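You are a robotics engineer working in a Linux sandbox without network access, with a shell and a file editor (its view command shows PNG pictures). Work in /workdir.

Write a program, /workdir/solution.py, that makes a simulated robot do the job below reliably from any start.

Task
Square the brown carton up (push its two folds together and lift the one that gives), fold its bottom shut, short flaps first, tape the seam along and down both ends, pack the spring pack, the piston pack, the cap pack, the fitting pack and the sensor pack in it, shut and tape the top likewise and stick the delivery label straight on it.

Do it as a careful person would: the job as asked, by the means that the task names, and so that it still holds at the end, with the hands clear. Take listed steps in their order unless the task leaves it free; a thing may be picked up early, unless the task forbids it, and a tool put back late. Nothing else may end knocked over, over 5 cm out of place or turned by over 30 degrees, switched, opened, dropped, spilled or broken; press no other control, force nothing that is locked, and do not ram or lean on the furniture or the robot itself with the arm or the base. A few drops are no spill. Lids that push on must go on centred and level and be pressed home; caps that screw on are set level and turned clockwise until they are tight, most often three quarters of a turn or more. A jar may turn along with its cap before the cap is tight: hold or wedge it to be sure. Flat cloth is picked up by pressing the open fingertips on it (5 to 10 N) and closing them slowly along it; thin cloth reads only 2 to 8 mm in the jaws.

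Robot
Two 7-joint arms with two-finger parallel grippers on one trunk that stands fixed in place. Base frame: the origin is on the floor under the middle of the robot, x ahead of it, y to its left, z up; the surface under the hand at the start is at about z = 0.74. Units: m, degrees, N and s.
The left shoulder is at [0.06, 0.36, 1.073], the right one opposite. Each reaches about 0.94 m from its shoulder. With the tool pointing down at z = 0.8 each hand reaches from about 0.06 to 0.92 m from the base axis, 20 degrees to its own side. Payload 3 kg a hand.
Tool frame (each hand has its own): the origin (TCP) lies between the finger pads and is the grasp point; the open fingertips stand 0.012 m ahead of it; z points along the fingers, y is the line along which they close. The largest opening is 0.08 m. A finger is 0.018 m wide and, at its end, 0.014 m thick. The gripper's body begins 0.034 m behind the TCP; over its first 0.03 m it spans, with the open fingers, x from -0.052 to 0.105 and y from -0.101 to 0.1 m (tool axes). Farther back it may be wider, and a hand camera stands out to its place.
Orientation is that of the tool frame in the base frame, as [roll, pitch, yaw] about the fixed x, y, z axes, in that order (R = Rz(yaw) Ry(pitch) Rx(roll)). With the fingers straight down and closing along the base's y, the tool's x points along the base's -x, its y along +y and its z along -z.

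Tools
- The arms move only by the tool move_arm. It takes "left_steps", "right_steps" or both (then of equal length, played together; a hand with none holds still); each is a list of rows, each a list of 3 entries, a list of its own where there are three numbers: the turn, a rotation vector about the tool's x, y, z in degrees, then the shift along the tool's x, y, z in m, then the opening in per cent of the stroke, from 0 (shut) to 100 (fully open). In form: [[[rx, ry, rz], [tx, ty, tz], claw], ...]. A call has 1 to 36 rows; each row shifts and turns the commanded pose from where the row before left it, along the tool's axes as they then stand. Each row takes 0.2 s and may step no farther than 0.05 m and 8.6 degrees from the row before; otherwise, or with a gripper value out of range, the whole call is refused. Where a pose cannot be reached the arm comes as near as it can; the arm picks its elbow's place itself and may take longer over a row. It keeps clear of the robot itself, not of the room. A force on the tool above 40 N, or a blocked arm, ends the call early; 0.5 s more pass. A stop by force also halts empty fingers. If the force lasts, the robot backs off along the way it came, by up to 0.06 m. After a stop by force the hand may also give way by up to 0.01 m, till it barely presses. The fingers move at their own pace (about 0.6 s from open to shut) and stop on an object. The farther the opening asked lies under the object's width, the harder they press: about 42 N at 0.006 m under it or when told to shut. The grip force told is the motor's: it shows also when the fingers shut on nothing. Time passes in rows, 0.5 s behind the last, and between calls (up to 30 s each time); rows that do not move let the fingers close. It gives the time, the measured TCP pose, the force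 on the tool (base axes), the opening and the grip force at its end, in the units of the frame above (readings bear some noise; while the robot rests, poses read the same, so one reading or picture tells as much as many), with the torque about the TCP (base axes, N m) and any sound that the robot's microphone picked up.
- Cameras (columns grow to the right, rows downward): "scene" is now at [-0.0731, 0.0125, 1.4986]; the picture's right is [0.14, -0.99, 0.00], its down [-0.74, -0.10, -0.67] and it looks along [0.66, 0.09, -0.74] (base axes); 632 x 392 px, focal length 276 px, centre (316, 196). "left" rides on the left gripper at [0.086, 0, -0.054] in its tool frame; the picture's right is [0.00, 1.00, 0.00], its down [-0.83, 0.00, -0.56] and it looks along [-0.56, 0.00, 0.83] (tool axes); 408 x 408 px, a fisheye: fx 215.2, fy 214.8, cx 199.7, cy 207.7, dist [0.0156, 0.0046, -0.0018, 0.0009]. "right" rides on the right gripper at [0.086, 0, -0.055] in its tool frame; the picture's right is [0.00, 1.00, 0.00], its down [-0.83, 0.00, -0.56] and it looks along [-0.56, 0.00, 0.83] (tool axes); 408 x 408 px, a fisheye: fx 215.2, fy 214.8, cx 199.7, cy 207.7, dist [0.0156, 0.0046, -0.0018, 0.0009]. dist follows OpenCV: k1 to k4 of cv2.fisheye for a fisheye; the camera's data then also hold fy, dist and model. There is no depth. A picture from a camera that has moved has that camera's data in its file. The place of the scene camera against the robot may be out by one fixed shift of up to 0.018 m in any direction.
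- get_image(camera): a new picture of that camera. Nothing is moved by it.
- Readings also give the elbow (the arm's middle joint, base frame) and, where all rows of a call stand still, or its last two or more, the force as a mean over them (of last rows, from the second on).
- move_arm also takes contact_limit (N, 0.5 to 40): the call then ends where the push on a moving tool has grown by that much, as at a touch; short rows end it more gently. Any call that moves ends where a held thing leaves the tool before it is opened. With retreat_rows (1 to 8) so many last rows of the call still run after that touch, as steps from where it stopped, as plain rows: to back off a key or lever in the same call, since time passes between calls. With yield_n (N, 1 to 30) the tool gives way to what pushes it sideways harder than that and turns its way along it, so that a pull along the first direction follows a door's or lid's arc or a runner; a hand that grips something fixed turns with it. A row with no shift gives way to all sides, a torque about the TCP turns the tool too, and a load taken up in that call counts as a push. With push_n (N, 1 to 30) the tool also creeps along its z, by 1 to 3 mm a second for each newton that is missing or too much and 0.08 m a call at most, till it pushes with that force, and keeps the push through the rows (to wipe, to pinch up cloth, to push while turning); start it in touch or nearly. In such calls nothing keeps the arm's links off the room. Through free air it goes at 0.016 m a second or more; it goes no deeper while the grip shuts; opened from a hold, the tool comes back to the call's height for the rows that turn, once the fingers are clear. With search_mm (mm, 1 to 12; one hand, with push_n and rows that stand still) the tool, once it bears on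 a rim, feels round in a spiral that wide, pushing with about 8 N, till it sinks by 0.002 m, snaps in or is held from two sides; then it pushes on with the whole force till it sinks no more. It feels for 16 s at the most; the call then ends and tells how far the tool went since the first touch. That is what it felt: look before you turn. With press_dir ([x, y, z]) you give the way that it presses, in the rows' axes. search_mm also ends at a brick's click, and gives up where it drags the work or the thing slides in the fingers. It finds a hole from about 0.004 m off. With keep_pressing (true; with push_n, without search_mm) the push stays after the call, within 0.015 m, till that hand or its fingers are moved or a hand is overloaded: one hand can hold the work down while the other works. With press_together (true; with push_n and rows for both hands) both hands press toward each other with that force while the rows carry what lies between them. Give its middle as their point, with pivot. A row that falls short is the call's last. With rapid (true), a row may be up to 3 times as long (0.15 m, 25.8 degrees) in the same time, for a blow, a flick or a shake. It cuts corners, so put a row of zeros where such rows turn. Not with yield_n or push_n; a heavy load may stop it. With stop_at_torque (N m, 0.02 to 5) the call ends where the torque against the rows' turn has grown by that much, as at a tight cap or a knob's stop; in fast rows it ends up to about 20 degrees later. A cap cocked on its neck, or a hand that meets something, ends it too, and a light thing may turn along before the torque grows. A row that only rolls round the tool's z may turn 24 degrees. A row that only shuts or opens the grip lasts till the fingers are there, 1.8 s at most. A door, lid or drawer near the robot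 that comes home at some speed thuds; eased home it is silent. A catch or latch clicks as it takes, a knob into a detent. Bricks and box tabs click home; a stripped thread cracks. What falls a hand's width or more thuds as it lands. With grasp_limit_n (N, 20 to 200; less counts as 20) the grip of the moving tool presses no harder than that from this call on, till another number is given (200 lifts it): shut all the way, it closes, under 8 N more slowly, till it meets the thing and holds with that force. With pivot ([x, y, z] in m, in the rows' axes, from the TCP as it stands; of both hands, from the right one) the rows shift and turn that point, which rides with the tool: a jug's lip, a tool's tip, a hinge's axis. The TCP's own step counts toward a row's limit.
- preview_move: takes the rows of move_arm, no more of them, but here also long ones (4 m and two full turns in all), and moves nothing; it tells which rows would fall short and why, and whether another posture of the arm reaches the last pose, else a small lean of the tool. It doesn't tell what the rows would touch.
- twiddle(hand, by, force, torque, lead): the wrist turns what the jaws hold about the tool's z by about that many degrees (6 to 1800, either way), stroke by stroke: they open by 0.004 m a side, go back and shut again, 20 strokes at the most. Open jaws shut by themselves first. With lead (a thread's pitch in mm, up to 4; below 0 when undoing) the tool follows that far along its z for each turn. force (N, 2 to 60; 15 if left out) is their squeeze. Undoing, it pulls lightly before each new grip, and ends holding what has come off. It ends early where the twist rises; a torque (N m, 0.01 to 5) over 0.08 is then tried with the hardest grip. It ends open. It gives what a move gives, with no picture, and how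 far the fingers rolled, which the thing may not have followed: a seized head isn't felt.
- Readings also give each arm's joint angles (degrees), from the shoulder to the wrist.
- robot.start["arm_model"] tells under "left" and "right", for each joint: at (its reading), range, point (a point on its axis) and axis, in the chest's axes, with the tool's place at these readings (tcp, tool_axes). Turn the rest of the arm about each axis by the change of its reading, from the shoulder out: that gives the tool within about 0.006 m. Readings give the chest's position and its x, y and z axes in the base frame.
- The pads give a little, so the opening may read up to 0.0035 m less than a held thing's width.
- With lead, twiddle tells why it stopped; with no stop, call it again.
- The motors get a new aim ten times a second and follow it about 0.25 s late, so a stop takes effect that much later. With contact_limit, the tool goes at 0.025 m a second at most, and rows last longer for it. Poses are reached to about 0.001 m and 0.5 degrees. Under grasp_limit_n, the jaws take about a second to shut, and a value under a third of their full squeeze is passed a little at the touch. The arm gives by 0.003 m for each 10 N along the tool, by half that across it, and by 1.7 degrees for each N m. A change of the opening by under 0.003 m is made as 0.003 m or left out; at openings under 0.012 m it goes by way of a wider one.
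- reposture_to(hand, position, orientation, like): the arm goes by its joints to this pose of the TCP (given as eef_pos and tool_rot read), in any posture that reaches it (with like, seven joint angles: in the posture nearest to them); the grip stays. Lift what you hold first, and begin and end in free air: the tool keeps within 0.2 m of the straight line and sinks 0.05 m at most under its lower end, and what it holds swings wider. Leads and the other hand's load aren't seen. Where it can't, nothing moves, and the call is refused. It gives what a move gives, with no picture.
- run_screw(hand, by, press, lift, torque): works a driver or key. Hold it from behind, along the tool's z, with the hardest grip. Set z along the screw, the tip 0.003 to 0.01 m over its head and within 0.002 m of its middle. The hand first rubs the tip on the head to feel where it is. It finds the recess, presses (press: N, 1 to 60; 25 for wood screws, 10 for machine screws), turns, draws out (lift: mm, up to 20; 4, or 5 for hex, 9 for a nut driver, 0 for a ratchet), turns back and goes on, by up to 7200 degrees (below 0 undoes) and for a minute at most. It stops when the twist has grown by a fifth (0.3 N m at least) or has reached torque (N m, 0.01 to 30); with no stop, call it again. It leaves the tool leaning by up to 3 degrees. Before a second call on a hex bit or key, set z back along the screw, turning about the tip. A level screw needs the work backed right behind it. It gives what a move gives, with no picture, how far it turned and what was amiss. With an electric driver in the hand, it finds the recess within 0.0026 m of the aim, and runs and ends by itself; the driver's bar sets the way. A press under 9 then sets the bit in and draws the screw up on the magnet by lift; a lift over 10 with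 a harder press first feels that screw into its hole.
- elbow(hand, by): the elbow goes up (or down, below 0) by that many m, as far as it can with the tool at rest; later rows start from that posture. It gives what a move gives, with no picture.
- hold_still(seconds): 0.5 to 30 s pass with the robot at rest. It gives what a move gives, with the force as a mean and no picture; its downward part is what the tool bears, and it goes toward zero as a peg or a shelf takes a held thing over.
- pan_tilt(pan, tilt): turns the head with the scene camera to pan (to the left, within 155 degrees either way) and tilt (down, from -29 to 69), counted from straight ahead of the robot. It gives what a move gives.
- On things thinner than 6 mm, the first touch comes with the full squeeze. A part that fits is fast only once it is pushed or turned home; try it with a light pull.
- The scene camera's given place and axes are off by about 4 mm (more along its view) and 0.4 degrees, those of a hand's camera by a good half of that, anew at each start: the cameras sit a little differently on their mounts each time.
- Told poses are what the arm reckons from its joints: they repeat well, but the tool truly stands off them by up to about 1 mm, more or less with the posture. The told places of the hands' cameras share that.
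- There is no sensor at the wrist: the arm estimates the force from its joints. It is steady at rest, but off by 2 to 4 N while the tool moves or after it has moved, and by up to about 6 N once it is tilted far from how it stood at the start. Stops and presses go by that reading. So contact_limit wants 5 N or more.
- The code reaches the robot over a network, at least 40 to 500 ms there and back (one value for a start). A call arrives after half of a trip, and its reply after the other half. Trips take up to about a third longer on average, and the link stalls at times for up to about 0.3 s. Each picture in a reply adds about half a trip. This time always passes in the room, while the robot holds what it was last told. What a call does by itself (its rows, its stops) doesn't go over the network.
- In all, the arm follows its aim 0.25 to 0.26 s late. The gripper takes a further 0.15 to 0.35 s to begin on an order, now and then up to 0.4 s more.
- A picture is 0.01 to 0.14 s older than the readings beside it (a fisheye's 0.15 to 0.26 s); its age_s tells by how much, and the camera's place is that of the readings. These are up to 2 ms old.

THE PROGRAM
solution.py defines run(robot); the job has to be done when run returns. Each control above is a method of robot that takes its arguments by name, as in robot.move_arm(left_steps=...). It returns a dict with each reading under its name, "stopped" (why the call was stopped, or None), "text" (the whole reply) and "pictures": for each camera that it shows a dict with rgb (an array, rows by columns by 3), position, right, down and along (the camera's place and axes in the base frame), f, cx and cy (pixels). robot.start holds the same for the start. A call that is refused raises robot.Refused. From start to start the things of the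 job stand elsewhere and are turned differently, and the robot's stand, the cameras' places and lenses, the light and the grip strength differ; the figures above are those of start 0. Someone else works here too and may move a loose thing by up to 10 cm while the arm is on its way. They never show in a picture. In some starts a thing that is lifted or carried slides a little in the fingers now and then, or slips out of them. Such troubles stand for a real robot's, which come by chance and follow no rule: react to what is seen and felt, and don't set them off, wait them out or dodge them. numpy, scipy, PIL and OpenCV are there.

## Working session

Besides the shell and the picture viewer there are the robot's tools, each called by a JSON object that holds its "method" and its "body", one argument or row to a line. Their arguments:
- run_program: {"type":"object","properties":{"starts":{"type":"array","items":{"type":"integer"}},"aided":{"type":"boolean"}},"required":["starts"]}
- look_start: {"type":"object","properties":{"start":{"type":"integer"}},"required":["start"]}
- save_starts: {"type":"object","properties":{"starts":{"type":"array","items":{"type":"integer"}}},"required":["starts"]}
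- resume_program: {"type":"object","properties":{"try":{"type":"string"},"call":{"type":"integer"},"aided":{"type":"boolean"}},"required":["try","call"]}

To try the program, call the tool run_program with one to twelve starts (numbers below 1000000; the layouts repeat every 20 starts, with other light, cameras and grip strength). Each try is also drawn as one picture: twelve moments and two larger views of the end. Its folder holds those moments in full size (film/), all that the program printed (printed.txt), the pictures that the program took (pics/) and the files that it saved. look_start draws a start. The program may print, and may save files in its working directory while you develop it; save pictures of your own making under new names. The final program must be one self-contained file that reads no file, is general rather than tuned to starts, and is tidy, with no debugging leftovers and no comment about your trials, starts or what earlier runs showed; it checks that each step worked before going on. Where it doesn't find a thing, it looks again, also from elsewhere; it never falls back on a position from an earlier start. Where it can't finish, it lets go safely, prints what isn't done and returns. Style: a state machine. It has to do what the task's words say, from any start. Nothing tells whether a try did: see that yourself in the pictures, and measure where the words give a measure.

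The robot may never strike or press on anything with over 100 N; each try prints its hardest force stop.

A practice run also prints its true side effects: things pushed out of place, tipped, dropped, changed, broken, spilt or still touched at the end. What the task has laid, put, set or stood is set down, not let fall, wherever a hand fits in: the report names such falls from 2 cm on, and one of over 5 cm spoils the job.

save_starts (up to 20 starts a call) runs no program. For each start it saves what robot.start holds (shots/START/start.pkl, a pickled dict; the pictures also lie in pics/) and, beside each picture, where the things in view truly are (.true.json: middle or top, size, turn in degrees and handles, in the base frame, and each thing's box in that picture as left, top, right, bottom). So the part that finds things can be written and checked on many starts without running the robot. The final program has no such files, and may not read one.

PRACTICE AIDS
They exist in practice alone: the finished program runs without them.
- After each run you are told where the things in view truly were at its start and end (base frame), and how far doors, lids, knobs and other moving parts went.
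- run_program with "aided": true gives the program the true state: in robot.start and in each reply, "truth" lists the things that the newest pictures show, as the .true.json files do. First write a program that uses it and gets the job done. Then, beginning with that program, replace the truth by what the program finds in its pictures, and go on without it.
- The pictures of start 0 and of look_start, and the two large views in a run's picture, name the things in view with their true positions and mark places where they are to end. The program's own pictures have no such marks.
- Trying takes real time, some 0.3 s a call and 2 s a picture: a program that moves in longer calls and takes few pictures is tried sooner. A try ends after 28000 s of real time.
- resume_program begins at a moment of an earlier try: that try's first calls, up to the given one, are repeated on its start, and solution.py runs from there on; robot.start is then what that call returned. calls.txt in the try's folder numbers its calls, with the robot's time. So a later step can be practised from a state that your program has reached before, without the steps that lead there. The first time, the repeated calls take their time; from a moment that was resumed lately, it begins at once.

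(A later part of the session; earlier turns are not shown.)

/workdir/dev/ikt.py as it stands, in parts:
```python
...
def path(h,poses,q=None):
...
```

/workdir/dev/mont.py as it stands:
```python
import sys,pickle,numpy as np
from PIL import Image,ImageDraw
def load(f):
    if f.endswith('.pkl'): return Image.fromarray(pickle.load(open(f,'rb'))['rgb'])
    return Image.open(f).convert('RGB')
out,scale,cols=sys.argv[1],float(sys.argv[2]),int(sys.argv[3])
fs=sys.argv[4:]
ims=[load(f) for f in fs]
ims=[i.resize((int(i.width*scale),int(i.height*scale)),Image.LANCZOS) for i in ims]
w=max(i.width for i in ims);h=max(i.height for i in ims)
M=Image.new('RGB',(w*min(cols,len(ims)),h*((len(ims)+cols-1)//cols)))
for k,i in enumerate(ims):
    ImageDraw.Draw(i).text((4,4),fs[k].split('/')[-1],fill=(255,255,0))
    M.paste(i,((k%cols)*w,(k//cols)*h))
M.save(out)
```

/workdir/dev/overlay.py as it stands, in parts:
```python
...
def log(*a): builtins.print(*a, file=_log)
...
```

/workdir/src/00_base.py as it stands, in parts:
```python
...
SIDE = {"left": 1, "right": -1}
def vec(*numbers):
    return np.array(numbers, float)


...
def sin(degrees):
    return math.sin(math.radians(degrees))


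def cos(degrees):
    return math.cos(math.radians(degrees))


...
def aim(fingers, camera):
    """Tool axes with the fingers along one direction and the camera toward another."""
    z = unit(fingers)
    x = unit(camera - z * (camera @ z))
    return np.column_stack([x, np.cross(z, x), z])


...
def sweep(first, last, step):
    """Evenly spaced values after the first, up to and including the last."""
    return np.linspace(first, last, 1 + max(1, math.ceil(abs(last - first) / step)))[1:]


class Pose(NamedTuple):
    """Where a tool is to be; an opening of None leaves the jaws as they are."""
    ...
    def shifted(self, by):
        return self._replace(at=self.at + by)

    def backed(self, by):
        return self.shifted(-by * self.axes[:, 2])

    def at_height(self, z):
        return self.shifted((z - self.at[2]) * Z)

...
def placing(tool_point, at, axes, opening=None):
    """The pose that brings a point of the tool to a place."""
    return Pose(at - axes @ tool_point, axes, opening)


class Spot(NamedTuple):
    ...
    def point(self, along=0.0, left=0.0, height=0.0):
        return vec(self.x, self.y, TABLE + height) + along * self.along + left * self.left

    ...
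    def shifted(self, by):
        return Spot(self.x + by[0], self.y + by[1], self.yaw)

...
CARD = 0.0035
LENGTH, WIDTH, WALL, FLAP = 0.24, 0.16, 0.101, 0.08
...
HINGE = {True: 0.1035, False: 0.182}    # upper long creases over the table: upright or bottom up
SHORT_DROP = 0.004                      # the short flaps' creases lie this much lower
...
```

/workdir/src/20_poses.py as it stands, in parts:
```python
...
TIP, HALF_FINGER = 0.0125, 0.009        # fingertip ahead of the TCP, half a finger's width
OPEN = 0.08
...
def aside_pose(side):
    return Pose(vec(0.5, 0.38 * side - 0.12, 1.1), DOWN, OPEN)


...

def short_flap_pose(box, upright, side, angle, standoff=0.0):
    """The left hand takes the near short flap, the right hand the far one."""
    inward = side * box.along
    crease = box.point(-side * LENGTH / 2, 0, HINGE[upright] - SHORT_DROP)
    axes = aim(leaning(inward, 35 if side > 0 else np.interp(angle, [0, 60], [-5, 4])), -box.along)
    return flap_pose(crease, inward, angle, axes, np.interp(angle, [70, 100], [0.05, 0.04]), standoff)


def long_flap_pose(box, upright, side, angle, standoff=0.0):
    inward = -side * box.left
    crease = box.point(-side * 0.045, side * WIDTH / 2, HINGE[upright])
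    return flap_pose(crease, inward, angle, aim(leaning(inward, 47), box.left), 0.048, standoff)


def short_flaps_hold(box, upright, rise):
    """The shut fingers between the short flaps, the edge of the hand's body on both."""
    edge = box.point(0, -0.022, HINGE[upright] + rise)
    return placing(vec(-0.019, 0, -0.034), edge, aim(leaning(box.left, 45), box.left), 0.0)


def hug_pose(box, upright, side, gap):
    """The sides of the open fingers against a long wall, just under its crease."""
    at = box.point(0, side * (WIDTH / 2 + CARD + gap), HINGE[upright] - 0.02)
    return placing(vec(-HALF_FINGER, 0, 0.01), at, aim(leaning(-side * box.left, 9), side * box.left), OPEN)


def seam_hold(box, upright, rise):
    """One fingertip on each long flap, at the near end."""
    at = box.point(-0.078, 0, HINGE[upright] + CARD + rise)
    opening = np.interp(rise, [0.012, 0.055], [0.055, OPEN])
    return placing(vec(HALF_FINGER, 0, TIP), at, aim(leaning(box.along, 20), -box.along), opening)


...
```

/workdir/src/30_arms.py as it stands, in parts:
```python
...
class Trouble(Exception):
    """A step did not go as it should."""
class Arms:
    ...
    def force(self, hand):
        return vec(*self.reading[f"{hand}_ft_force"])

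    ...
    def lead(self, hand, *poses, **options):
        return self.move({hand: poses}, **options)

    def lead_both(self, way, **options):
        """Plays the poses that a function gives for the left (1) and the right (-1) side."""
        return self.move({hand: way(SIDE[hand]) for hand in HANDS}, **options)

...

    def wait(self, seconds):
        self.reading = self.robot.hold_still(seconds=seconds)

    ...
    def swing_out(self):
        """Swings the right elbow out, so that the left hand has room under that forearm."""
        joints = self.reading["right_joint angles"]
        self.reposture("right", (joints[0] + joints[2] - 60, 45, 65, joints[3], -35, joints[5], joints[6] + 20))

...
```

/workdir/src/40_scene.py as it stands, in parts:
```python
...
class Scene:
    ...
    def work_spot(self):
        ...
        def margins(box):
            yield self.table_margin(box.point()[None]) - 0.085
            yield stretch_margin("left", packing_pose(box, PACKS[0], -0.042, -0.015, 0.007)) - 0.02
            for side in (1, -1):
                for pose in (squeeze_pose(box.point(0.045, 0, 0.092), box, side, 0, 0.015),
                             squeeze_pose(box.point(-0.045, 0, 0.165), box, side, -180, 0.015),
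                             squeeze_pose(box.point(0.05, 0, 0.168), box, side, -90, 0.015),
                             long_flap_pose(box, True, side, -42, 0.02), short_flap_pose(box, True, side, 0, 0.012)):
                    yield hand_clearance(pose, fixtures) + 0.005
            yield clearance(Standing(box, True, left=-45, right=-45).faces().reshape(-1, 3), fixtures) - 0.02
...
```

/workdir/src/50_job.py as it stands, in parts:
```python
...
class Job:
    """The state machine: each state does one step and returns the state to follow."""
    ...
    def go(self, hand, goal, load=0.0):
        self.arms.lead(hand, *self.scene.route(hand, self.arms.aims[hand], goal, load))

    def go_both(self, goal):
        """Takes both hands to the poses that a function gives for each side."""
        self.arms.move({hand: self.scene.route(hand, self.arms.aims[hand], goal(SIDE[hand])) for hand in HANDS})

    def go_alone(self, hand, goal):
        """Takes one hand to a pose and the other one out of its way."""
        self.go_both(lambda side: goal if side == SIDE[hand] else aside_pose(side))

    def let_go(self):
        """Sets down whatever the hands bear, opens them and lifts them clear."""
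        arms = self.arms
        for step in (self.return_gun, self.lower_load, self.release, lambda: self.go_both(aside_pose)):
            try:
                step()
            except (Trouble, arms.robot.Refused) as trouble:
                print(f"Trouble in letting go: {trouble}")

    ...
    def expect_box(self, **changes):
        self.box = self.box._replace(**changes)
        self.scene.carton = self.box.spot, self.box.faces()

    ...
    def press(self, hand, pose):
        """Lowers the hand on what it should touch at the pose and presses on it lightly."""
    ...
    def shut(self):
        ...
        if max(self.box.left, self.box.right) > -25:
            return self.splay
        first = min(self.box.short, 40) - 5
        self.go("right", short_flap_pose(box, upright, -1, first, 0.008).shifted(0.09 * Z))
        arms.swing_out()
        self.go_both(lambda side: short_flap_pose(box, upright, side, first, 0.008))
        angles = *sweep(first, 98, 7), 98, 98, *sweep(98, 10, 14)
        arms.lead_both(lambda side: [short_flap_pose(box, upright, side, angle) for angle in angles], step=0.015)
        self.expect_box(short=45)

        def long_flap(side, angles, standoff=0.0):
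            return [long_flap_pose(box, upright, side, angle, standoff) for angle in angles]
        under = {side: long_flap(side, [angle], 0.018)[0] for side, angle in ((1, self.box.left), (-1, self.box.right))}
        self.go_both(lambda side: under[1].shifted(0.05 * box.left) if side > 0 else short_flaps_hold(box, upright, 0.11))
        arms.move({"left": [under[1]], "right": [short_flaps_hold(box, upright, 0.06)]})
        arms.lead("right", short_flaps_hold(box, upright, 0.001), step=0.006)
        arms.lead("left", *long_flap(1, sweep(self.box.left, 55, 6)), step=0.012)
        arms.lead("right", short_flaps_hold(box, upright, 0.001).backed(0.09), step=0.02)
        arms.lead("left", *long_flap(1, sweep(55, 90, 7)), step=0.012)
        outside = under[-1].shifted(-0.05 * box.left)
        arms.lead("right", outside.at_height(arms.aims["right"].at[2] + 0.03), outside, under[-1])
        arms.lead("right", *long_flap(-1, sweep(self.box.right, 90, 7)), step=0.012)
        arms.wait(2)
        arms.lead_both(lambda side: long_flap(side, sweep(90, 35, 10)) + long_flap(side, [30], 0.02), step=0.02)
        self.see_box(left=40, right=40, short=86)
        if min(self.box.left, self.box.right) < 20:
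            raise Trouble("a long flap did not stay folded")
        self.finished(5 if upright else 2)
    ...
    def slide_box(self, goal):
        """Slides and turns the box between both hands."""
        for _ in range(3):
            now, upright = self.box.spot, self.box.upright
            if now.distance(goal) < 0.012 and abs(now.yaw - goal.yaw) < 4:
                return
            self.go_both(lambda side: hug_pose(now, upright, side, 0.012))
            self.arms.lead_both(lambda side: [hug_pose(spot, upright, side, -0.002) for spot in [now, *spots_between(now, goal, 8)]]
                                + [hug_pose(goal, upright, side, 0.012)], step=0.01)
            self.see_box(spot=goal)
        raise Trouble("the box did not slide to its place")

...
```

{"method": "resume_program", "body": {
  "try": "055_start13",
  "call": 90,
  "aided": true
}}

```text
start 13: the program ran to its end; ended at 212 s after 21 calls; force stops 0; side effects: sp carton left bottom is still touched; sp carton right bottom is still touched; picture: runs/056_start13/film.png
truly, at the start (base frame, m): brown carton middle [0.536, -0.172, 0.742], turned -85.0 degrees; spring pack middle [0.488, 0.286, 0.756], turned 34.0 degrees; brown carton inside top [0.492, -0.176, 0.823], turned -85.0 degrees; piston pack middle [0.543, 0.091, 0.755], turned 63.0 degrees; cap pack middle [0.629, 0.245, 0.761], turned 54.0 degrees; fitting pack middle [0.634, 0.141, 0.755], turned 30.0 degrees; sensor pack middle [0.735, 0.003, 0.758], turned -82.0 degrees; delivery label middle [0.75, 0.157, 0.815], turned -95.0 degrees; brown carton left wall middle [0.532, -0.132, 0.748], turned to 2.0 degrees (shut 90.0, open 0.0); brown carton left bottom flap middle [0.445,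 -0.141, 0.748], turned to 0.0 degrees (shut 90.0, open 0.0); brown carton front bottom flap middle [0.445, -0.181, 0.742], turned to 0.0 degrees (shut 90.0, open 0.0); brown carton left top flap middle [0.62, -0.124, 0.748], turned to 0.0 degrees (shut 90.0, open 0.0); brown carton back wall middle [0.552, -0.331, 0.751], turned to 178.0 degrees (shut 90.0, open 0.0); brown carton back bottom flap middle [0.461, -0.34, 0.751], turned to 0.0 degrees (shut 90.0, open 0.0); brown carton front top flap middle [0.627, -0.163, 0.742], turned to 0.0 degrees (shut 90.0, open 0.0); label feeder middle [0.775, 0.155, 0.777], turned -95.0 degrees
truly, at the end (base frame, m): brown carton middle [0.581, -0.264, 0.871], turned 4.0 degrees; spring pack middle [0.488, 0.286, 0.756], turned 34.0 degrees; brown carton inside top [0.576, -0.182, 0.916], turned 4.0 degrees; piston pack middle [0.543, 0.091, 0.755], turned 63.0 degrees; cap pack middle [0.595, 0.245, 0.761], turned 54.0 degrees; fitting pack middle [0.634, 0.141, 0.755], turned 30.0 degrees; sensor pack middle [0.52, 0.188, 0.758], turned -83.0 degrees; delivery label middle [0.75, 0.157, 0.815], turned -95.0 degrees; brown carton left bottom flap middle [0.494, -0.19, 0.939], turned to 59.4 degrees (shut 90.0, open 0.0); brown carton right bottom flap middle [0.666, -0.174, 0.938], turned to 61.2 degrees (shut 90.0, open 0.0); brown carton left wall middle [0.459, -0.19, 0.871], turned to 86.3 degrees (shut 90.0, open 0.0); brown carton right wall middle [0.702, -0.174, 0.871], turned to 86.3 degrees (shut 90.0, open 0.0); brown carton front bottom flap middle [0.583, -0.291, 0.952], turned to -42.3 degrees (shut 90.0, open 0.0); brown carton back bottom flap middle [0.578, -0.073, 0.952], turned to -42.6 degrees (shut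 90.0, open 0.0); brown carton back wall middle [0.58, -0.1, 0.871], turned to 93.7 degrees (shut 90.0, open 0.0); brown carton left top flap middle [0.459, -0.19, 0.784], turned to 0.0 degrees (shut 90.0, open 0.0)
truly, parts that move: brown carton left wall turns from 90 (shut) to 0 (open) degrees: 2 at the start, 2 to 133 on the way, 86.3 at the end; brown carton left bottom flap turns from 90 (shut) to 0 (open) degrees: 0 at the start, 0 to 59.4 on the way, 59.4 at the end; brown carton front bottom flap turns from 90 (shut) to 0 (open) degrees: 0 at the start, -90.6 to 0.4 on the way, -42.3 at the end; brown carton left top flap turns from 90 (shut) to 0 (open) degrees: 0 at the start, 0 to 0 on the way, 0 at the end; brown carton back wall turns from 90 (shut) to 0 (open) degrees: 178 at the start, 47 to 178 on the way, 93.7 at the end; brown carton back bottom flap turns from 90 (shut) to 0 (open) degrees: 0 at the start, -90.1 to 0.2 on the way, -42.6 at the end; brown carton front top flap turns from 90 (shut) to 0 (open) degrees: 0 at the start, 0 to 0.8 on the way, 0.7 at the end; brown carton back top flap turns from 90 (shut) to 0 (open) degrees: 0 at the start, -0.3 to 0.2 on the way, -0.2 at the end
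[111] halted
[111] real 312 s
```

```bash
cd /workdir; ./lg 056_start13 94; python3 dev/mont.py v/a.png 0.6 2 runs/056_start13/f*_[ab].jpg
```

```text
# /workdir/runs/056_start13
 SEE carton (581,-181)y0.5 (89.2,-41.6,-42.1,3.1) q0.76
95 199s go:2028 R(722,-180,1069) 
96 201s reposture_to swing_out>reposture:2029 R(722,-180,1069)
97 205s go_both:2030 L(432,-181,978) R(722,-179,981) 
99 206s :2034 L(452,-182,979) R(703,-180,983)F(4,-0,0) C=(581,-263,871)y3t90 C_left_B=10 C_right_B=10 C_left_wall=87 C_right_wall=87 C_back_wall=93
ang 11.408230027977885 [-3.4 -0.2 -0.3] [ 4.5 -0.3 0. ]
101 207s :2034 L(465,-181,978) miss2/0 R(691,-180,983)F(5,-0,-0) miss3/0 C_left_B=22 C_right_B=22
ang 24.730040792904365 [-2.9 0. 0.6] [ 5.1 -0.1 -0.2]
103 208s :2034 L(477,-182,972)F(-5,-0,2) miss3/0 R(678,-180,979)F(5,1,2) miss2/0 C_left_B=35 C_right_B=36
ang 38.051851557830844 [-4.6 -0.4 2.2] [5.1 0.6 1.5]
105 210s :2034 L(488,-182,963)F(-4,0,2) miss2/0 R(668,-180,970)F(5,-1,2) miss2/1 C_left_B=49 C_right_B=48
ang 51.373662322757326 [-3.6 0.3 1.9] [ 5.3 -1.3 1.7]
107 211s :2034 L(494,-182,956)F(-3,-1,5) miss3/0 R(660,-181,960)F(5,0,4) miss3/0 C_left_B=59 C_right_B=61
ang 64.69547308768381 [-3.4 -1.3 4.7] [4.8 0.2 3.7]
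!!!! halted
!!!! real 312 s
```

View /workdir/v/a.png

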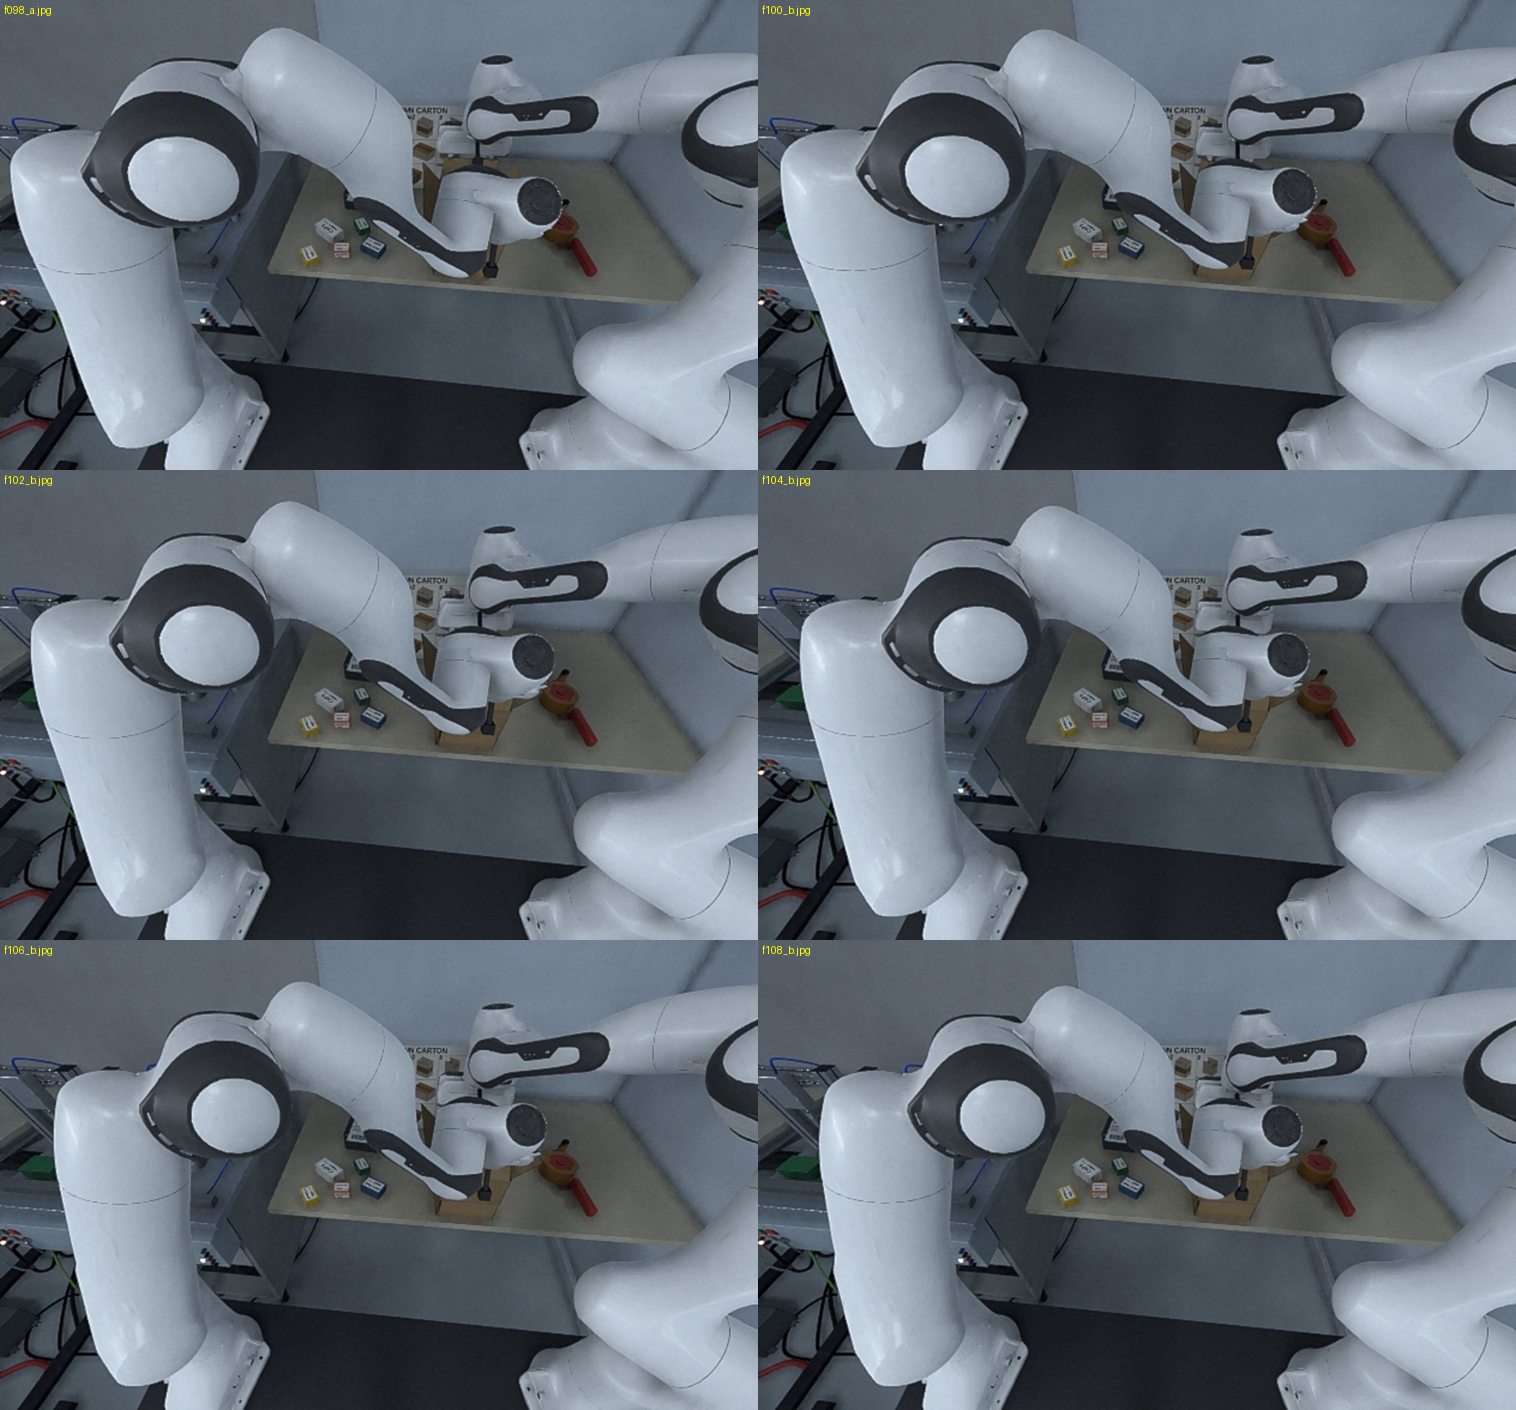

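```bash
cd /workdir
cat > /tmp/e4.py <<'EOF'
import sys; sys.path.insert(0,'dev'); from ed import *
sub('poses',"np.interp(angle, [0, 60], [-5, 4])","np.interp(angle, [0, 20, 60], [-12, -15, 4])")
sub('poses',"np.interp(angle, [70, 100], [0.05, 0.04])","np.interp(angle, [25, 70, 100], [0.07, 0.055, 0.04])")
sub('arms','''    def wait(self''','''    def bear_down(self, hand, force):
        """Lowers a hand in small steps till it presses with about that force."""
        for _ in range(6):
            lack = force - self.force(hand)[2]
            if lack < 2:
                return
            self.lead(hand, *[self.aims[hand].shifted(-min(lack / 3500, 0.003) * Z)] * 3)
        raise Trouble("the hand found nothing to bear down on")

    def wait(self''')
sub('job','''        arms.lead("left", *long_flap(1, sweep(self.box.left, 55, 6)), step=0.012)
        arms.lead("right", short_flaps_hold(box, upright, 0.001).backed(0.09), step=0.02)
        arms.lead("left", *long_flap(1, sweep(55, 90, 7)), step=0.012)
''','''        arms.bear_down("right", 17)
        arms.lead("left", *long_flap(1, sweep(self.box.left, 63, 6)), step=0.012)
        arms.lead("right", arms.aims["right"].shifted(0.006 * Z).backed(0.01), short_flaps_hold(box, upright, 0.001).backed(0.09),
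                  step=0.02)
        arms.lead("left", *long_flap(1, sweep(63, 90, 7)), step=0.012)
        if arms.force("left")[2] < 4:
            raise Trouble("the left flap got away")
''')
sub('job','''(self.return_gun, self.lower_load, self.release, lambda: self.go_both(aside_pose)):''',
'''(self.return_gun, self.lower_load, self.release,
                     *(functools.partial(self.go, hand, aside_pose(SIDE[hand])) for hand in ("left", "right", "left"))):''')
EOF
python3 /tmp/e4.py
cat > dev/x1.py <<'EOF'

def shut(self):
    box, upright, arms = self.box.spot, self.box.upright, self.arms
    box = box._replace(yaw=box.yaw - 6)
    first = min(self.box.short, 40) - 5
    self.go("right", short_flap_pose(box, upright, -1, first, 0.008).shifted(0.09 * Z))
    arms.swing_out()
    self.go_both(lambda side: short_flap_pose(box, upright, side, first, 0.012))
    for A in (sweep(first, 60, 7), sweep(60, 98, 7), sweep(98, 10, 14)):
        arms.lead_both(lambda side: [short_flap_pose(box, upright, side, angle) for angle in A], step=0.015)
        log('ang', A[-1], arms.force('left'), arms.force('right'))
    raise Halt
Job.shut = shut
EOF
./build resume=055_start13:90 extra=dev/x1.py
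```

```text
['align', 'clear', 'crack', 'label', 'pack', 'shut', 'splay', 'square', 'stand', 'survey', 'tape', 'turn_over']
```

{"method": "resume_program", "body": {
  "try": "055_start13",
  "call": 90,
  "aided": true
}}

```text
start 13: the program ran to its end; ended at 276 s after 40 calls; force stops 4, the hardest at 53 N; side effects: none; picture: runs/057_start13/film.png
truly, at the start (base frame, m): brown carton middle [0.536, -0.172, 0.742], turned -85.0 degrees; spring pack middle [0.488, 0.286, 0.756], turned 34.0 degrees; brown carton inside top [0.492, -0.176, 0.823], turned -85.0 degrees; piston pack middle [0.543, 0.091, 0.755], turned 63.0 degrees; cap pack middle [0.629, 0.245, 0.761], turned 54.0 degrees; fitting pack middle [0.634, 0.141, 0.755], turned 30.0 degrees; sensor pack middle [0.735, 0.003, 0.758], turned -82.0 degrees; delivery label middle [0.75, 0.157, 0.815], turned -95.0 degrees; brown carton left wall middle [0.532, -0.132, 0.748], turned to 2.0 degrees (shut 90.0, open 0.0); brown carton left bottom flap middle [0.445, -0.141, 0.748], turned to 0.0 degrees (shut 90.0, open 0.0); brown carton front bottom flap middle [0.445, -0.181, 0.742], turned to 0.0 degrees (shut 90.0, open 0.0); brown carton left top flap middle [0.62, -0.124, 0.748], turned to 0.0 degrees (shut 90.0, open 0.0); brown carton back wall middle [0.552, -0.331, 0.751], turned to 178.0 degrees (shut 90.0, open 0.0); brown carton back bottom flap middle [0.461, -0.34, 0.751], turned to 0.0 degrees (shut 90.0, open 0.0); brown carton front top flap middle [0.627, -0.163, 0.742], turned to 0.0 degrees (shut 90.0, open 0.0); label feeder middle [0.775, 0.155, 0.777], turned -95.0 degrees
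truly, at the end (base frame, m): brown carton middle [0.701, -0.306, 0.871], turned 91.0 degrees; spring pack middle [0.488, 0.286, 0.756], turned 34.0 degrees; brown carton inside top [0.619, -0.308, 0.916], turned 91.0 degrees; piston pack middle [0.543, 0.091, 0.755], turned 63.0 degrees; cap pack middle [0.595, 0.245, 0.761], turned 54.0 degrees; fitting pack middle [0.634, 0.141, 0.755], turned 30.0 degrees; sensor pack middle [0.52, 0.188, 0.758], turned -83.0 degrees; delivery label middle [0.75, 0.157, 0.815], turned -95.0 degrees; brown carton left bottom flap middle [0.642, -0.373, 0.959], turned to 1.7 degrees (shut 90.0, open 0.0); brown carton left wall middle [0.641, -0.374, 0.871], turned to 46.5 degrees (shut 90.0, open 0.0); brown carton front bottom flap middle [0.73, -0.305, 0.951], turned to -45.2 degrees (shut 90.0, open 0.0); brown carton back bottom flap middle [0.546, -0.2, 0.947], turned to -52.7 degrees (shut 90.0, open 0.0); brown carton left top flap middle [0.641, -0.374, 0.784], turned to -0.2 degrees (shut 90.0, open 0.0); red tape gun middle [0.644, -0.528, 0.769], turned 5.0 degrees; brown carton back wall middle [0.578, -0.199, 0.871], turned to 133.5 degrees (shut 90.0, open 0.0); brown carton right bottom flap middle [0.637, -0.132, 0.959], turned to 1.5 degrees (shut 90.0, open 0.0)
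truly, parts that move: brown carton left wall turns from 90 (shut) to 0 (open) degrees: 2 at the start, 2 to 89.5 on the way, 46.5 at the end; brown carton left bottom flap turns from 90 (shut) to 0 (open) degrees: 0 at the start, 0 to 1.7 on the way, 1.7 at the end; brown carton front bottom flap turns from 90 (shut) to 0 (open) degrees: 0 at the start, -45.2 to 0 on the way, -45.2 at the end; brown carton left top flap turns from 90 (shut) to 0 (open) degrees: 0 at the start, -0.2 to 0 on the way, -0.2 at the end; brown carton back wall turns from 90 (shut) to 0 (open) degrees: 178 at the start, 90.5 to 178 on the way, 133.5 at the end; brown carton back bottom flap turns from 90 (shut) to 0 (open) degrees: 0 at the start, -83.1 to 0 on the way, -52.7 at the end; brown carton front top flap turns from 90 (shut) to 0 (open) degrees: 0 at the start, -0.1 to 0.9 on the way, 0.4 at the end; brown carton right bottom flap turns from 90 (shut) to 0 (open) degrees: -0 at the start, -0 to 8.7 on the way, 1.5 at the end
[95] Trouble in state shut: stopped in row 5 (right hand): the force on the tool passed its limit at 47 N (the readings are from after the stop); the comma
[104] Trouble in state shut: stopped in row 5 (right hand): the force on the tool passed its limit at 50 N (the readings are from after the stop); the comma
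[113] Trouble in state shut: stopped in row 5 (right hand): the force on the tool passed its limit at 52 N (the readings are from after the stop); the comma
[122] Trouble in state shut: stopped in row 5 (right hand): the force on the tool passed its limit at 53 N (the readings are from after the stop); the comma
[130] Not done: folding its bottom shut, taping its bottom, packing, folding its top shut, taping its top, sticking the label on
[130] real 103 s
```

```bash
cd /workdir; ./lg 057_start13 91
```

```text
# /workdir/runs/057_start13
91 193s go:2042 R(720,-194,1089) C=(582,-262,871)y0t90 spring=(488,286,756)y34 piston=(543,91,755)y63 cap=(595,245,761)y54 fitting=(634,141,755)y30 sensor=(520,188,758)y-83 delivery_label=(750,157,815)y-95 C_back_B=-43 C_front_B=-42 C_right_wall=90 C_back_wall
92 196s reposture_to swing_out>reposture:2043 R(720,-194,1089)
93 199s go_both:2044 L(428,-166,996) R(725,-194,999) 
94 202s :2046 L(501,-172,962)F(-2,1,4) R(656,-187,968)F(4,-2,4) miss3/1 C=(514,-297,871)y42t90 C_right_B=9 C_back_B=-67 C_right_wall=16 C_back_wall=164 C_left_B=2 C_left_wall=16
ang 60.0 [-2.3 1.3 3.7] [ 3.9 -1.7 4. ]
95 203s :2046 L(502,-172,945) miss14/0 q(39,27,16,107,-61,37,94) R(658,-183,958)F(3,0,3) miss29/5 q(-39,38,63,106,-33,59,41) STOP row 5 (right hand): the force on the tool passed its limit at 47 N (the readings are from after the C=(523,-303,876)y45t96 C_right
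!!!! Trouble in state shut: row 5 (right hand): the force on the tool passed its limit at 47 N (the readings are from after the stop)
96 204s release:1373 L(484,-171,969) R(660,-187,987) C=(606,-313,881)y57t95 C_back_B=-53 C_right_wall=41 C_back_wall=139 C_left_wall=41
97 208s go:1373 L(501,259,1100) C=(621,-311,871)y65t90 C_right_wall=45 C_back_wall=135 C_left_wall=45
98 210s go:1373 R(500,-499,1103) miss4/1 red_tape_gun=(644,-528,769)y5 C_front_T=1
99 212s go:1373 L(501,259,1100)
100 215s go:2042 R(720,-194,1089)
101 216s reposture_to swing_out>reposture:2043 R(720,-194,1088)
102 219s go_both:2044 L(428,-166,997) R(723,-194,999)
103 221s :2046 L(501,-174,962)F(-1,2,4) R(653,-187,967) C=(606,-325,872)y65t90 C_back_B=-69 C_right_wall=32 C_back_wall=148 C_back_T=-2
ang 60.0 [-0.6 1.9 3.5] [ 3.1 0.2 -0.5]
104 223s :2046 L(502,-174,948) miss17/0 q(31,28,24,107,-65,39,95) R(656,-187,965)F(0,-2,3) miss35/1 q(-37,38,63,104,-36,65,44) STOP row 5 (right hand): the force on the tool passed its limit at 50 N (the readings are from after the C_back_B=-82 C_back_T=2
!!!! Trouble in state shut: row 5 (right hand): the force on the tool passed its limit at 50 N (the readings are from after the stop)
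105 224s release:1373 L(486,-172,971) miss2/0 R(658,-188,994) C=(634,-312,882)y67t95 C_back_B=-55 C_back_wall=134 C_right_wall=46
106 227s go:1373 L(499,260,1098) C=(648,-307,871)y75t90 C_right_wall=47 C_back_B=-53 C_back_wall=133 C_left_wall=47
107 231s go:1373 R(500,-500,1097) miss3/0
108 232s go:1373 L(500,260,1098)
109 235s go:2042 R(720,-194,1090)
110 236s reposture_to swing_out>reposture:2043 R(720,-193,1089)
111 240s go_both:2044 L(428,-166,996) R(724,-194,999)
112 242s :2046 L(501,-173,961) R(654,-188,966) C=(648,-320,872)y79t90 C_back_B=-73 C_right_wall=32 C_back_wall=148 C_back_T=-1
ang 60.0 [-0.7 -0.9 2.7] [1.3 0.9 0.4]
113 244s :2046 L(502,-173,948) miss17/1 q(25,30,32,107,-69,41,96) R(658,-186,965)F(0,-3,6) miss35/2 q(-38,38,63,105,-37,63,45) STOP row 5 (right hand): the force on the tool passed its limit at 52 N (the readings are from after the C=(652,-320,871)y80t90 C_bac
!!!! Trouble in state shut: row 5 (right hand): the force on the tool passed its limit at 52 N (the readings are from after the stop)
114 245s release:1373 L(484,-172,972) R(658,-187,994) C=(678,-298,871)y88t90 C_back_B=-52 C_back_wall=134 C_right_wall=46 C_left_wall=46
115 248s go:1373 L(498,258,1102) miss3/0 C_back_B=-48
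116 251s go:1373 R(500,-501,1099)
117 252s go:1373 L(501,261,1100)
118 255s go:2042 R(720,-195,1088)
119 256s reposture_to swing_out>reposture:2043 R(720,-194,1088)
120 259s go_both:2044 L(429,-165,997) R(724,-194,999)
121 262s :2046 L(501,-172,961) R(654,-187,966) C=(676,-325,872)y85t90 C_back_B=-68 C_right_wall=38 C_back_wall=142
ang 60.0 [ 0.6 -0.9 1.5] [2. 0.1 1.1]
122 263s :2046 L(502,-173,946) miss15/0 q(19,32,40,106,-73,46,98) R(658,-186,965)F(3,1,2) miss35/2 q(-39,38,64,106,-37,62,45) STOP row 5 (right hand): the force on the tool passed its limit at 53 N (the readings are from after the C=(681,-326,871)y85t90 C_back
!!!! Trouble in state shut: row 5 (right hand): the force on the tool passed its limit at 53 N (the readings are from after the stop)
123 264s release:1373 L(486,-170,970) R(659,-186,993) C=(701,-306,871)y91t90 C_back_B=-53 C_right_wall=46 C_back_wall=134
124 268s go:1373 L(500,260,1100)
125 270s go:1373 R(501,-500,1101)
126 272s go:1373 L(500,261,1100)
127 272s release:1373 L(500,261,1100) R(501,-500,1101)
128 274s go:1373 L(500,261,1100)
129 275s go:1373 R(501,-500,1101)
130 276s go:1373 L(500,261,1100)
!!!! Not done: folding its bottom shut, taping its bottom, packing, folding its top shut, taping its top, sticking the label on
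!!!! real 103 s
```

```bash
cd /workdir
cat > /tmp/e5.py <<'EOF'
import sys; sys.path.insert(0,'dev'); from ed import *
cut('poses','def short_flap_pose(','def long_flap_pose','''def short_flap_pose(box, upright, end, angle, rise=0.0):
    """Both fingertips on the edge of the near (-1) or the far (1) short flap."""
    radius = np.interp(angle, [40, 90], [FLAP, FLAP - 0.008])
    edge = box.point(end * (LENGTH / 2 - radius * sin(angle) + CARD / 2 * cos(angle)), 0,
                     HINGE[upright] - SHORT_DROP + FLAP * cos(angle) + CARD * sin(angle) + rise)
    return Pose(edge, aim(-Z, -box.along), OPEN).backed(TIP)


''')
sub('scene','short_flap_pose(box, True, side, 0, 0.012)','short_flap_pose(box, True, side, 0)')
cut('job','        first = min(self.box.short, 40) - 5','        self.expect_box(short=45)','''        if self.box.short < 30:
            for end in (1, -1):
                self.crease_short_flap(end)
''')
sub('job','''    def shut(self):''','''    def crease_short_flap(self, end):
        """Presses on the flap's edge, which keeps the carton from sliding, and draws it inward."""
        box, upright, first = self.box.spot, self.box.upright, self.box.short * (self.box.short > 10)
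        edge = short_flap_pose(box, upright, end, first)
        self.go_alone("right", edge.shifted(0.02 * Z))
        depth = self.press("right", edge).at[2] - edge.at[2] - 0.001
        way = [short_flap_pose(box, upright, end, angle, depth + np.interp(angle, [10, 40], [0, 0.003]))
               for angle in (first, *sweep(first, 92, 5), 92, 92)]
        self.arms.lead("right", *way, way[-1].at_height(edge.at[2] + 0.02), step=0.02)

    def shut(self):''')
cut('poses','def hug_pose(','def seam_hold','''def hug_pose(box, upright, side, gap):
    """The sides of the open fingertips against the upper edge of a long wall."""
    at = box.point(0, side * (WIDTH / 2 + CARD + gap), HINGE[upright] - 0.009)
    return placing(vec(-HALF_FINGER, 0, TIP), at, aim(-Z, side * box.left), OPEN)


''')
sub('job','hug_pose(spot, upright, side, -0.002)','hug_pose(spot, upright, side, -0.003)')
EOF
python3 /tmp/e5.py; ./build resume=055_start13:90 trouble=0
```

```text
['align', 'clear', 'crack', 'label', 'pack', 'shut', 'splay', 'square', 'stand', 'survey', 'tape', 'turn_over']
```

{"method": "resume_program", "body": {
  "try": "055_start13",
  "call": 90,
  "aided": true
}}

```text
start 13: the program ran to its end; ended at 486 s after 119 calls; force stops 0; side effects: none; picture: runs/058_start13/film.png
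truly, at the start (base frame, m): brown carton middle [0.536, -0.172, 0.742], turned -85.0 degrees; spring pack middle [0.488, 0.286, 0.756], turned 34.0 degrees; brown carton inside top [0.492, -0.176, 0.823], turned -85.0 degrees; piston pack middle [0.543, 0.091, 0.755], turned 63.0 degrees; cap pack middle [0.629, 0.245, 0.761], turned 54.0 degrees; fitting pack middle [0.634, 0.141, 0.755], turned 30.0 degrees; sensor pack middle [0.735, 0.003, 0.758], turned -82.0 degrees; delivery label middle [0.75, 0.157, 0.815], turned -95.0 degrees; brown carton left wall middle [0.532, -0.132, 0.748], turned to 2.0 degrees (shut 90.0, open 0.0); brown carton left bottom flap middle [0.445, -0.141, 0.748], turned to 0.0 degrees (shut 90.0, open 0.0); brown carton front bottom flap middle [0.445, -0.181, 0.742], turned to 0.0 degrees (shut 90.0, open 0.0); brown carton left top flap middle [0.62, -0.124, 0.748], turned to 0.0 degrees (shut 90.0, open 0.0); brown carton back wall middle [0.552, -0.331, 0.751], turned to 178.0 degrees (shut 90.0, open 0.0); brown carton back bottom flap middle [0.461, -0.34, 0.751], turned to 0.0 degrees (shut 90.0, open 0.0); brown carton front top flap middle [0.627, -0.163, 0.742], turned to 0.0 degrees (shut 90.0, open 0.0); label feeder middle [0.775, 0.155, 0.777], turned -95.0 degrees
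truly, at the end (base frame, m): brown carton middle [0.583, -0.261, 0.792], turned 180.0 degrees; spring pack middle [0.488, 0.286, 0.756], turned 34.0 degrees; brown carton inside top [0.583, -0.18, 0.748], turned 180.0 degrees; piston pack middle [0.543, 0.091, 0.755], turned 63.0 degrees; cap pack middle [0.595, 0.245, 0.761], turned 54.0 degrees; fitting pack middle [0.634, 0.141, 0.755], turned 30.0 degrees; sensor pack middle [0.52, 0.188, 0.758], turned -83.0 degrees; delivery label middle [0.75, 0.157, 0.815], turned -95.0 degrees; brown carton right top flap middle [0.462, -0.179, 0.88], turned to 0.2 degrees (shut 90.0, open 0.0); brown carton front top flap middle [0.583, -0.288, 0.874], turned to -39.9 degrees (shut 90.0, open 0.0); brown carton back top flap middle [0.583, -0.071, 0.873], turned to -41.8 degrees (shut 90.0, open 0.0); brown carton left top flap middle [0.705, -0.18, 0.88], turned to 0.0 degrees (shut 90.0, open 0.0); brown carton right wall middle [0.461, -0.179, 0.792], turned to 89.9 degrees (shut 90.0, open 0.0); brown carton back wall middle [0.583, -0.098, 0.792], turned to 90.1 degrees (shut 90.0, open 0.0); brown carton right bottom flap middle [0.502, -0.179, 0.745], turned to 89.7 degrees (shut 90.0, open 0.0); brown carton left wall middle [0.705, -0.18, 0.792], turned to 89.9 degrees (shut 90.0, open 0.0)
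truly, parts that move: brown carton left wall turns from 90 (shut) to 0 (open) degrees: 2 at the start, 2 to 89.9 on the way, 89.9 at the end; brown carton left bottom flap turns from 90 (shut) to 0 (open) degrees: 0 at the start, 0 to 90 on the way, 89.8 at the end; brown carton front bottom flap turns from 90 (shut) to 0 (open) degrees: 0 at the start, -49.2 to 90.3 on the way, 90 at the end; brown carton left top flap turns from 90 (shut) to 0 (open) degrees: 0 at the start, 0 to 0 on the way, 0 at the end; brown carton back wall turns from 90 (shut) to 0 (open) degrees: 178 at the start, 90.1 to 178 on the way, 90.1 at the end; brown carton back bottom flap turns from 90 (shut) to 0 (open) degrees: 0 at the start, -43.6 to 90.3 on the way, 90 at the end; brown carton front top flap turns from 90 (shut) to 0 (open) degrees: 0 at the start, -80.8 to 0.8 on the way, -39.9 at the end; brown carton right bottom flap turns from 90 (shut) to 0 (open) degrees: -0 at the start, -0 to 90 on the way, 89.7 at the end
[209] HALT the carton was not found
[209] halted
[209] real 632 s
```

```bash
cd /workdir; ./lg 058_start13 94
```

```text
# /workdir/runs/058_start13
 SEE carton (581,-181)y0.7 (89.0,-41.6,-42.1,3.2) q0.75
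95 198s go_alone>go_both:1657 L(501,260,1101) R(703,-179,1030) 
96 199s crease_short_flap>press:1657 R(703,-179,1025)
97 201s crease_short_flap>press:1657 R(703,-179,1011) miss8/0 STOP row 1 (right hand): touch C=(582,-264,871)y1t90
98 202s crease_short_flap>press:1657 R(702,-179,1011)F(-0,-1,5) miss3/0 
99 208s crease_short_flap:1657 R(628,-180,1031) C=(579,-269,871)y3t90 C_right_B=44 C_right_wall=86 C_back_wall=94 C_left_wall=86
100 210s go_alone>go_both:1657 L(500,260,1100) R(459,-183,1030) 
101 210s crease_short_flap>press:1657 R(459,-183,1025)
102 212s crease_short_flap>press:1657 R(459,-183,1011) miss8/0 STOP row 1 (right hand): touch
103 213s crease_short_flap>press:1657 R(459,-183,1011)F(1,-1,5) miss3/0
104 219s crease_short_flap:1657 R(532,-182,1030) C=(574,-267,871)y1t90 C_left_B=44 C_front_B=-48
105 223s go_both:1663 L(533,12,946)F(1,3,1) R(579,-166,1021) o0.0/18N
106 224s :1664 L(533,-38,946) R(579,-165,971) o0.0/17N
107 227s :1665 R(580,-166,918)F(-1,1,15) miss5/1 o0.0/18N C_right_B=82 C_left_B=82
108 228s bear_down:1666 R(580,-166,917)F(-1,0,15) miss5/1 o0.0/17N
109 233s :1667 L(535,-132,964)F(0,4,11) miss6/0 C=(577,-274,871)y1t90 C_back_B=44 C_back_wall=90 C_right_B=87 C_left_B=86 C_right_wall=90 C_left_wall=90
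110 234s :1668 R(580,-228,976) o0.0/18N
111 236s :1670 L(536,-141,946)F(3,2,11) miss5/0 C_back_B=78 C_left_B=89 C_right_B=89
112 238s :1674 R(627,-324,944)
113 242s :1675 R(626,-223,943)F(0,-5,6) miss3/0 C=(578,-269,871)y2t90 C_back_B=82 C_front_B=85 C_back_T=1
114 245s hold_still wait:1676
115 247s :1677 L(534,-94,985) R(625,-267,983) miss2/0 C_front_B=43 C_back_B=42 C_right_B=87 C_left_B=87
116 253s see_carton>go_both:1678 L(492,-78,1140) R(495,-286,1138)
 SEE carton (573,-189)y1.7 (90.0,43.2,45.2,83.7) q0.87
==== tape (call 119, real 128 s)
120 258s slide_box>go_both:1731 L(571,-84,925) R(577,-294,925)
121 261s slide_box:1731 L(563,-102,926) R(637,-298,926) C=(632,-276,871)y21t90 
122 264s see_carton>go_both:1731 L(481,-135,1140) R(556,-328,1141)
 SEE carton (600,-200)y20.3 (90.7,44.6,43.8,82.1) q0.89
126 269s take_gun>go:1736 R(606,-547,937) red_tape_gun=(644,-528,769)y5
 SEE gun (642,-528)y5.0
129 273s reposture_to swing_out>reposture:1736 R(606,-546,938)
130 275s take_gun>go:1736 R(607,-547,807)
131 277s take_gun:1736 R(606,-547,767)
132 279s grip>jaws:1736 R(606,-547,767) o22.1/22N red_tape_gun=(643,-526,769)y5
133 280s take_gun:1736 R(607,-548,786)F(1,-1,-4) o22.1/22N red_tape_gun=(644,-527,789)y5
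134 282s take_gun:1736 R(606,-547,999)F(1,-1,-5) o22.1/22N red_tape_gun=(643,-526,1001)y5
135 287s :1738 R(678,-384,1149) o22.1/22N red_tape_gun=(700,-378,1113)y20t90
136 289s go:1739 L(531,-226,1015)
137 293s :1740 L(532,-227,940)F(-0,-0,11) miss7/1 C_left_B=90 C_front_B=88 C_back_B=89 C_right_B=90
138 296s :1741 R(750,-143,1053)F(1,1,-4) o22.1/22N red_tape_gun=(771,-137,1017)y19t90
139 298s :1742 R(735,-149,1053)F(5,1,-4) o22.4/22N red_tape_gun=(757,-143,1017)y20t90
140 304s :1743 R(655,-179,1119)F(1,0,5) miss4/1 o22.1/22N {'heard': 'rip, rip, rip'} red_tape_gun=(677,-173,1083)y21t90 C_front_B=90 C_back_B=90
141 308s :1745 L(598,-136,951)
142 310s :1747 L(599,-136,939)F(-1,-0,16) miss8/0 red_tape_gun=(677,-173,1083)y19t90
143 317s :1748 R(394,-275,1096)F(2,1,-5) o22.1/22N {'heard': 'rip, rip, rip, rip'} red_tape_gun=(430,-264,1075)y20t90
144 322s :1748 R(303,-308,971)F(1,-0,-4) o22.1/22N q(-137,60,84,168,12,66,-25) red_tape_gun=(342,-297,983)y20t90
145 326s :1749 R(313,-304,934)F(-2,-2,-3) o22.1/22N {'heard': 'rip, rip'} red_tape_gun=(352,-292,945)y20t90
146 330s :1750 R(409,-268,1042) o22.1/22N red_tape_gun=(442,-259,1017)y20t90
147 331s :1751 R(414,-267,1043)F(-4,-2,0) o22.1/22N red_tape_gun=(447,-257,1017)y20t90
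148 334s :1753 R(442,-406,1042)F(1,-1,-4) o22.1/22N {'heard': 'snap'} red_tape_gun=(475,-396,1017)y20t90
149 335s :1754 L(598,-135,981) C=(633,-274,871)y21t90
150 340s return_gun:1755 R(607,-547,791)F(1,1,-4) o22.1/22N red_tape_gun=(644,-526,794)y5
151 342s return_gun:1755 R(607,-546,766)F(2,-3,2) o22.1/22N red_tape_gun=(645,-526,769)y5
152 344s return_gun>jaws:1755 R(607,-546,766)
153 346s return_gun:1755 R(607,-546,896)
154 349s see_carton>go_both:1756 L(482,-133,1140) R(555,-328,1139)
155 356s reposture_to ease>reposture:1756 R(556,-328,1139)
 SEE carton (601,-200)y21.5 (90.2,110.1,110.5,90.3) q0.88
159 360s is_taped>go:1757 L(500,260,1101)
160 363s is_taped>go:1757 R(473,-267,1097)
163 369s is_taped>go:1757 R(727,-150,1052)
166 374s is_taped>go:1757 R(558,-328,1140)
 SEE tape (1.00,1.00,1.00)
==== turn_over (call 166, real 417 s)
167 377s slide_box>go_both:1775 L(562,-102,926) R(639,-296,925)
168 380s slide_box:1775 L(580,-76,926) R(579,-284,926) C=(582,-261,871)y0t90 
169 383s see_carton>go_both:1775 L(493,-76,1141) R(493,-283,1141)
170 384s reposture_to ease>reposture:1775 R(493,-283,1140)
 SEE carton (580,-179)y-0.1 (90.1,104.2,104.9,87.3) q0.89
174 393s roll_box>go_both:1777 L(536,-52,905) R(536,-306,905)
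175 394s roll_box:1777 L(535,-70,905)F(-0,4,1) R(536,-288,905)
176 396s roll_box:1777 L(538,-82,905)F(-0,20,4) miss9/0 R(538,-276,905)F(-0,-19,2) miss9/0 C=(584,-261,871)y0t90
177 401s roll_box:1777 L(633,-84,920)F(1,19,3) miss10/0 R(632,-276,920)F(2,-16,-1) miss9/1 C=(600,-262,874)y-47t90 
178 404s roll_box:1777 L(630,-72,909) R(631,-287,909) C=(599,-262,863)y90t90 
179 405s roll_box:1778 L(559,-72,909) R(559,-287,909)
180 406s roll_box:1778 L(560,-84,909)F(1,19,7) miss9/0 R(560,-276,909)F(2,-18,3) miss9/1 C=(601,-262,863)y86t90 
181 412s roll_box:1778 L(626,-82,843)F(-1,17,1) miss9/0 R(627,-277,844)F(2,-16,-0) miss8/0 C=(582,-262,802)y180t91
182 414s roll_box:1778 L(625,-71,833) R(626,-289,832) C=(581,-262,792)y-180t90
183 415s :1779 L(624,-53,840) R(626,-307,841)
==== splay (call 183, real 501 s)
184 421s see_carton>go_both:1610 L(493,-76,1140) R(493,-283,1140)
 SEE carton (578,-181)y0.1 (90.3,1.2,2.6,0.3) q0.65
188 429s go_both:1617 L(611,-99,954) R(544,-262,953)
189 431s :1618 L(612,-99,904) R(544,-263,903)
190 433s grip>jaws:1619 L(612,-99,904) o3.2/21N R(544,-263,903) o3.2/22N
191 434s :1621 L(615,-98,904) o3.2/22N R(546,-261,903) o3.2/22N C=(583,-262,792)y180t90 
192 438s :1623 L(616,-38,923)F(2,7,3) miss3/1 o4.5/22N R(545,-322,921)F(0,-5,-0) miss2/0 o5.1/22N C=(583,-261,863)y180t89 C_back_T=-85 C_front_T=-81
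193 441s :1626 L(616,-57,889)F(2,5,6) miss3/0 o3.2/22N R(546,-302,888)F(-0,-4,3) o3.2/22N C=(583,-261,792)y180t90 C_back_T=-42 C_front_T=-42
194 443s jaws:1628 L(615,-57,889) miss3/0 R(546,-302,888) C_front_T=-40
195 444s :1630 L(616,-18,932) R(545,-341,931)
196 448s see_carton>go_both:1631 L(494,-77,1140) R(493,-283,1139)
197 450s reposture_to ease>reposture:1631 L(494,-77,1140)
 SEE carton (581,-181)y-0.0 (90.3,-41.6,-38.8,1.7) q0.59
201 457s see_carton>go_both:1631 L(545,-50,1140) R(458,-237,1140)
 SEE carton (581,-180)y-0.1 (90.2,-41.6,-38.7,2.3) q0.58
205 470s see_carton>go_both:1631 L(457,-123,1140) R(544,-310,1141)
 SEE carton (582,-180)y-0.1 (90.2,-41.3,-39.1,2.1) q0.59
!!!! HALT the carton was not found
!!!! halted
!!!! real 632 s
```

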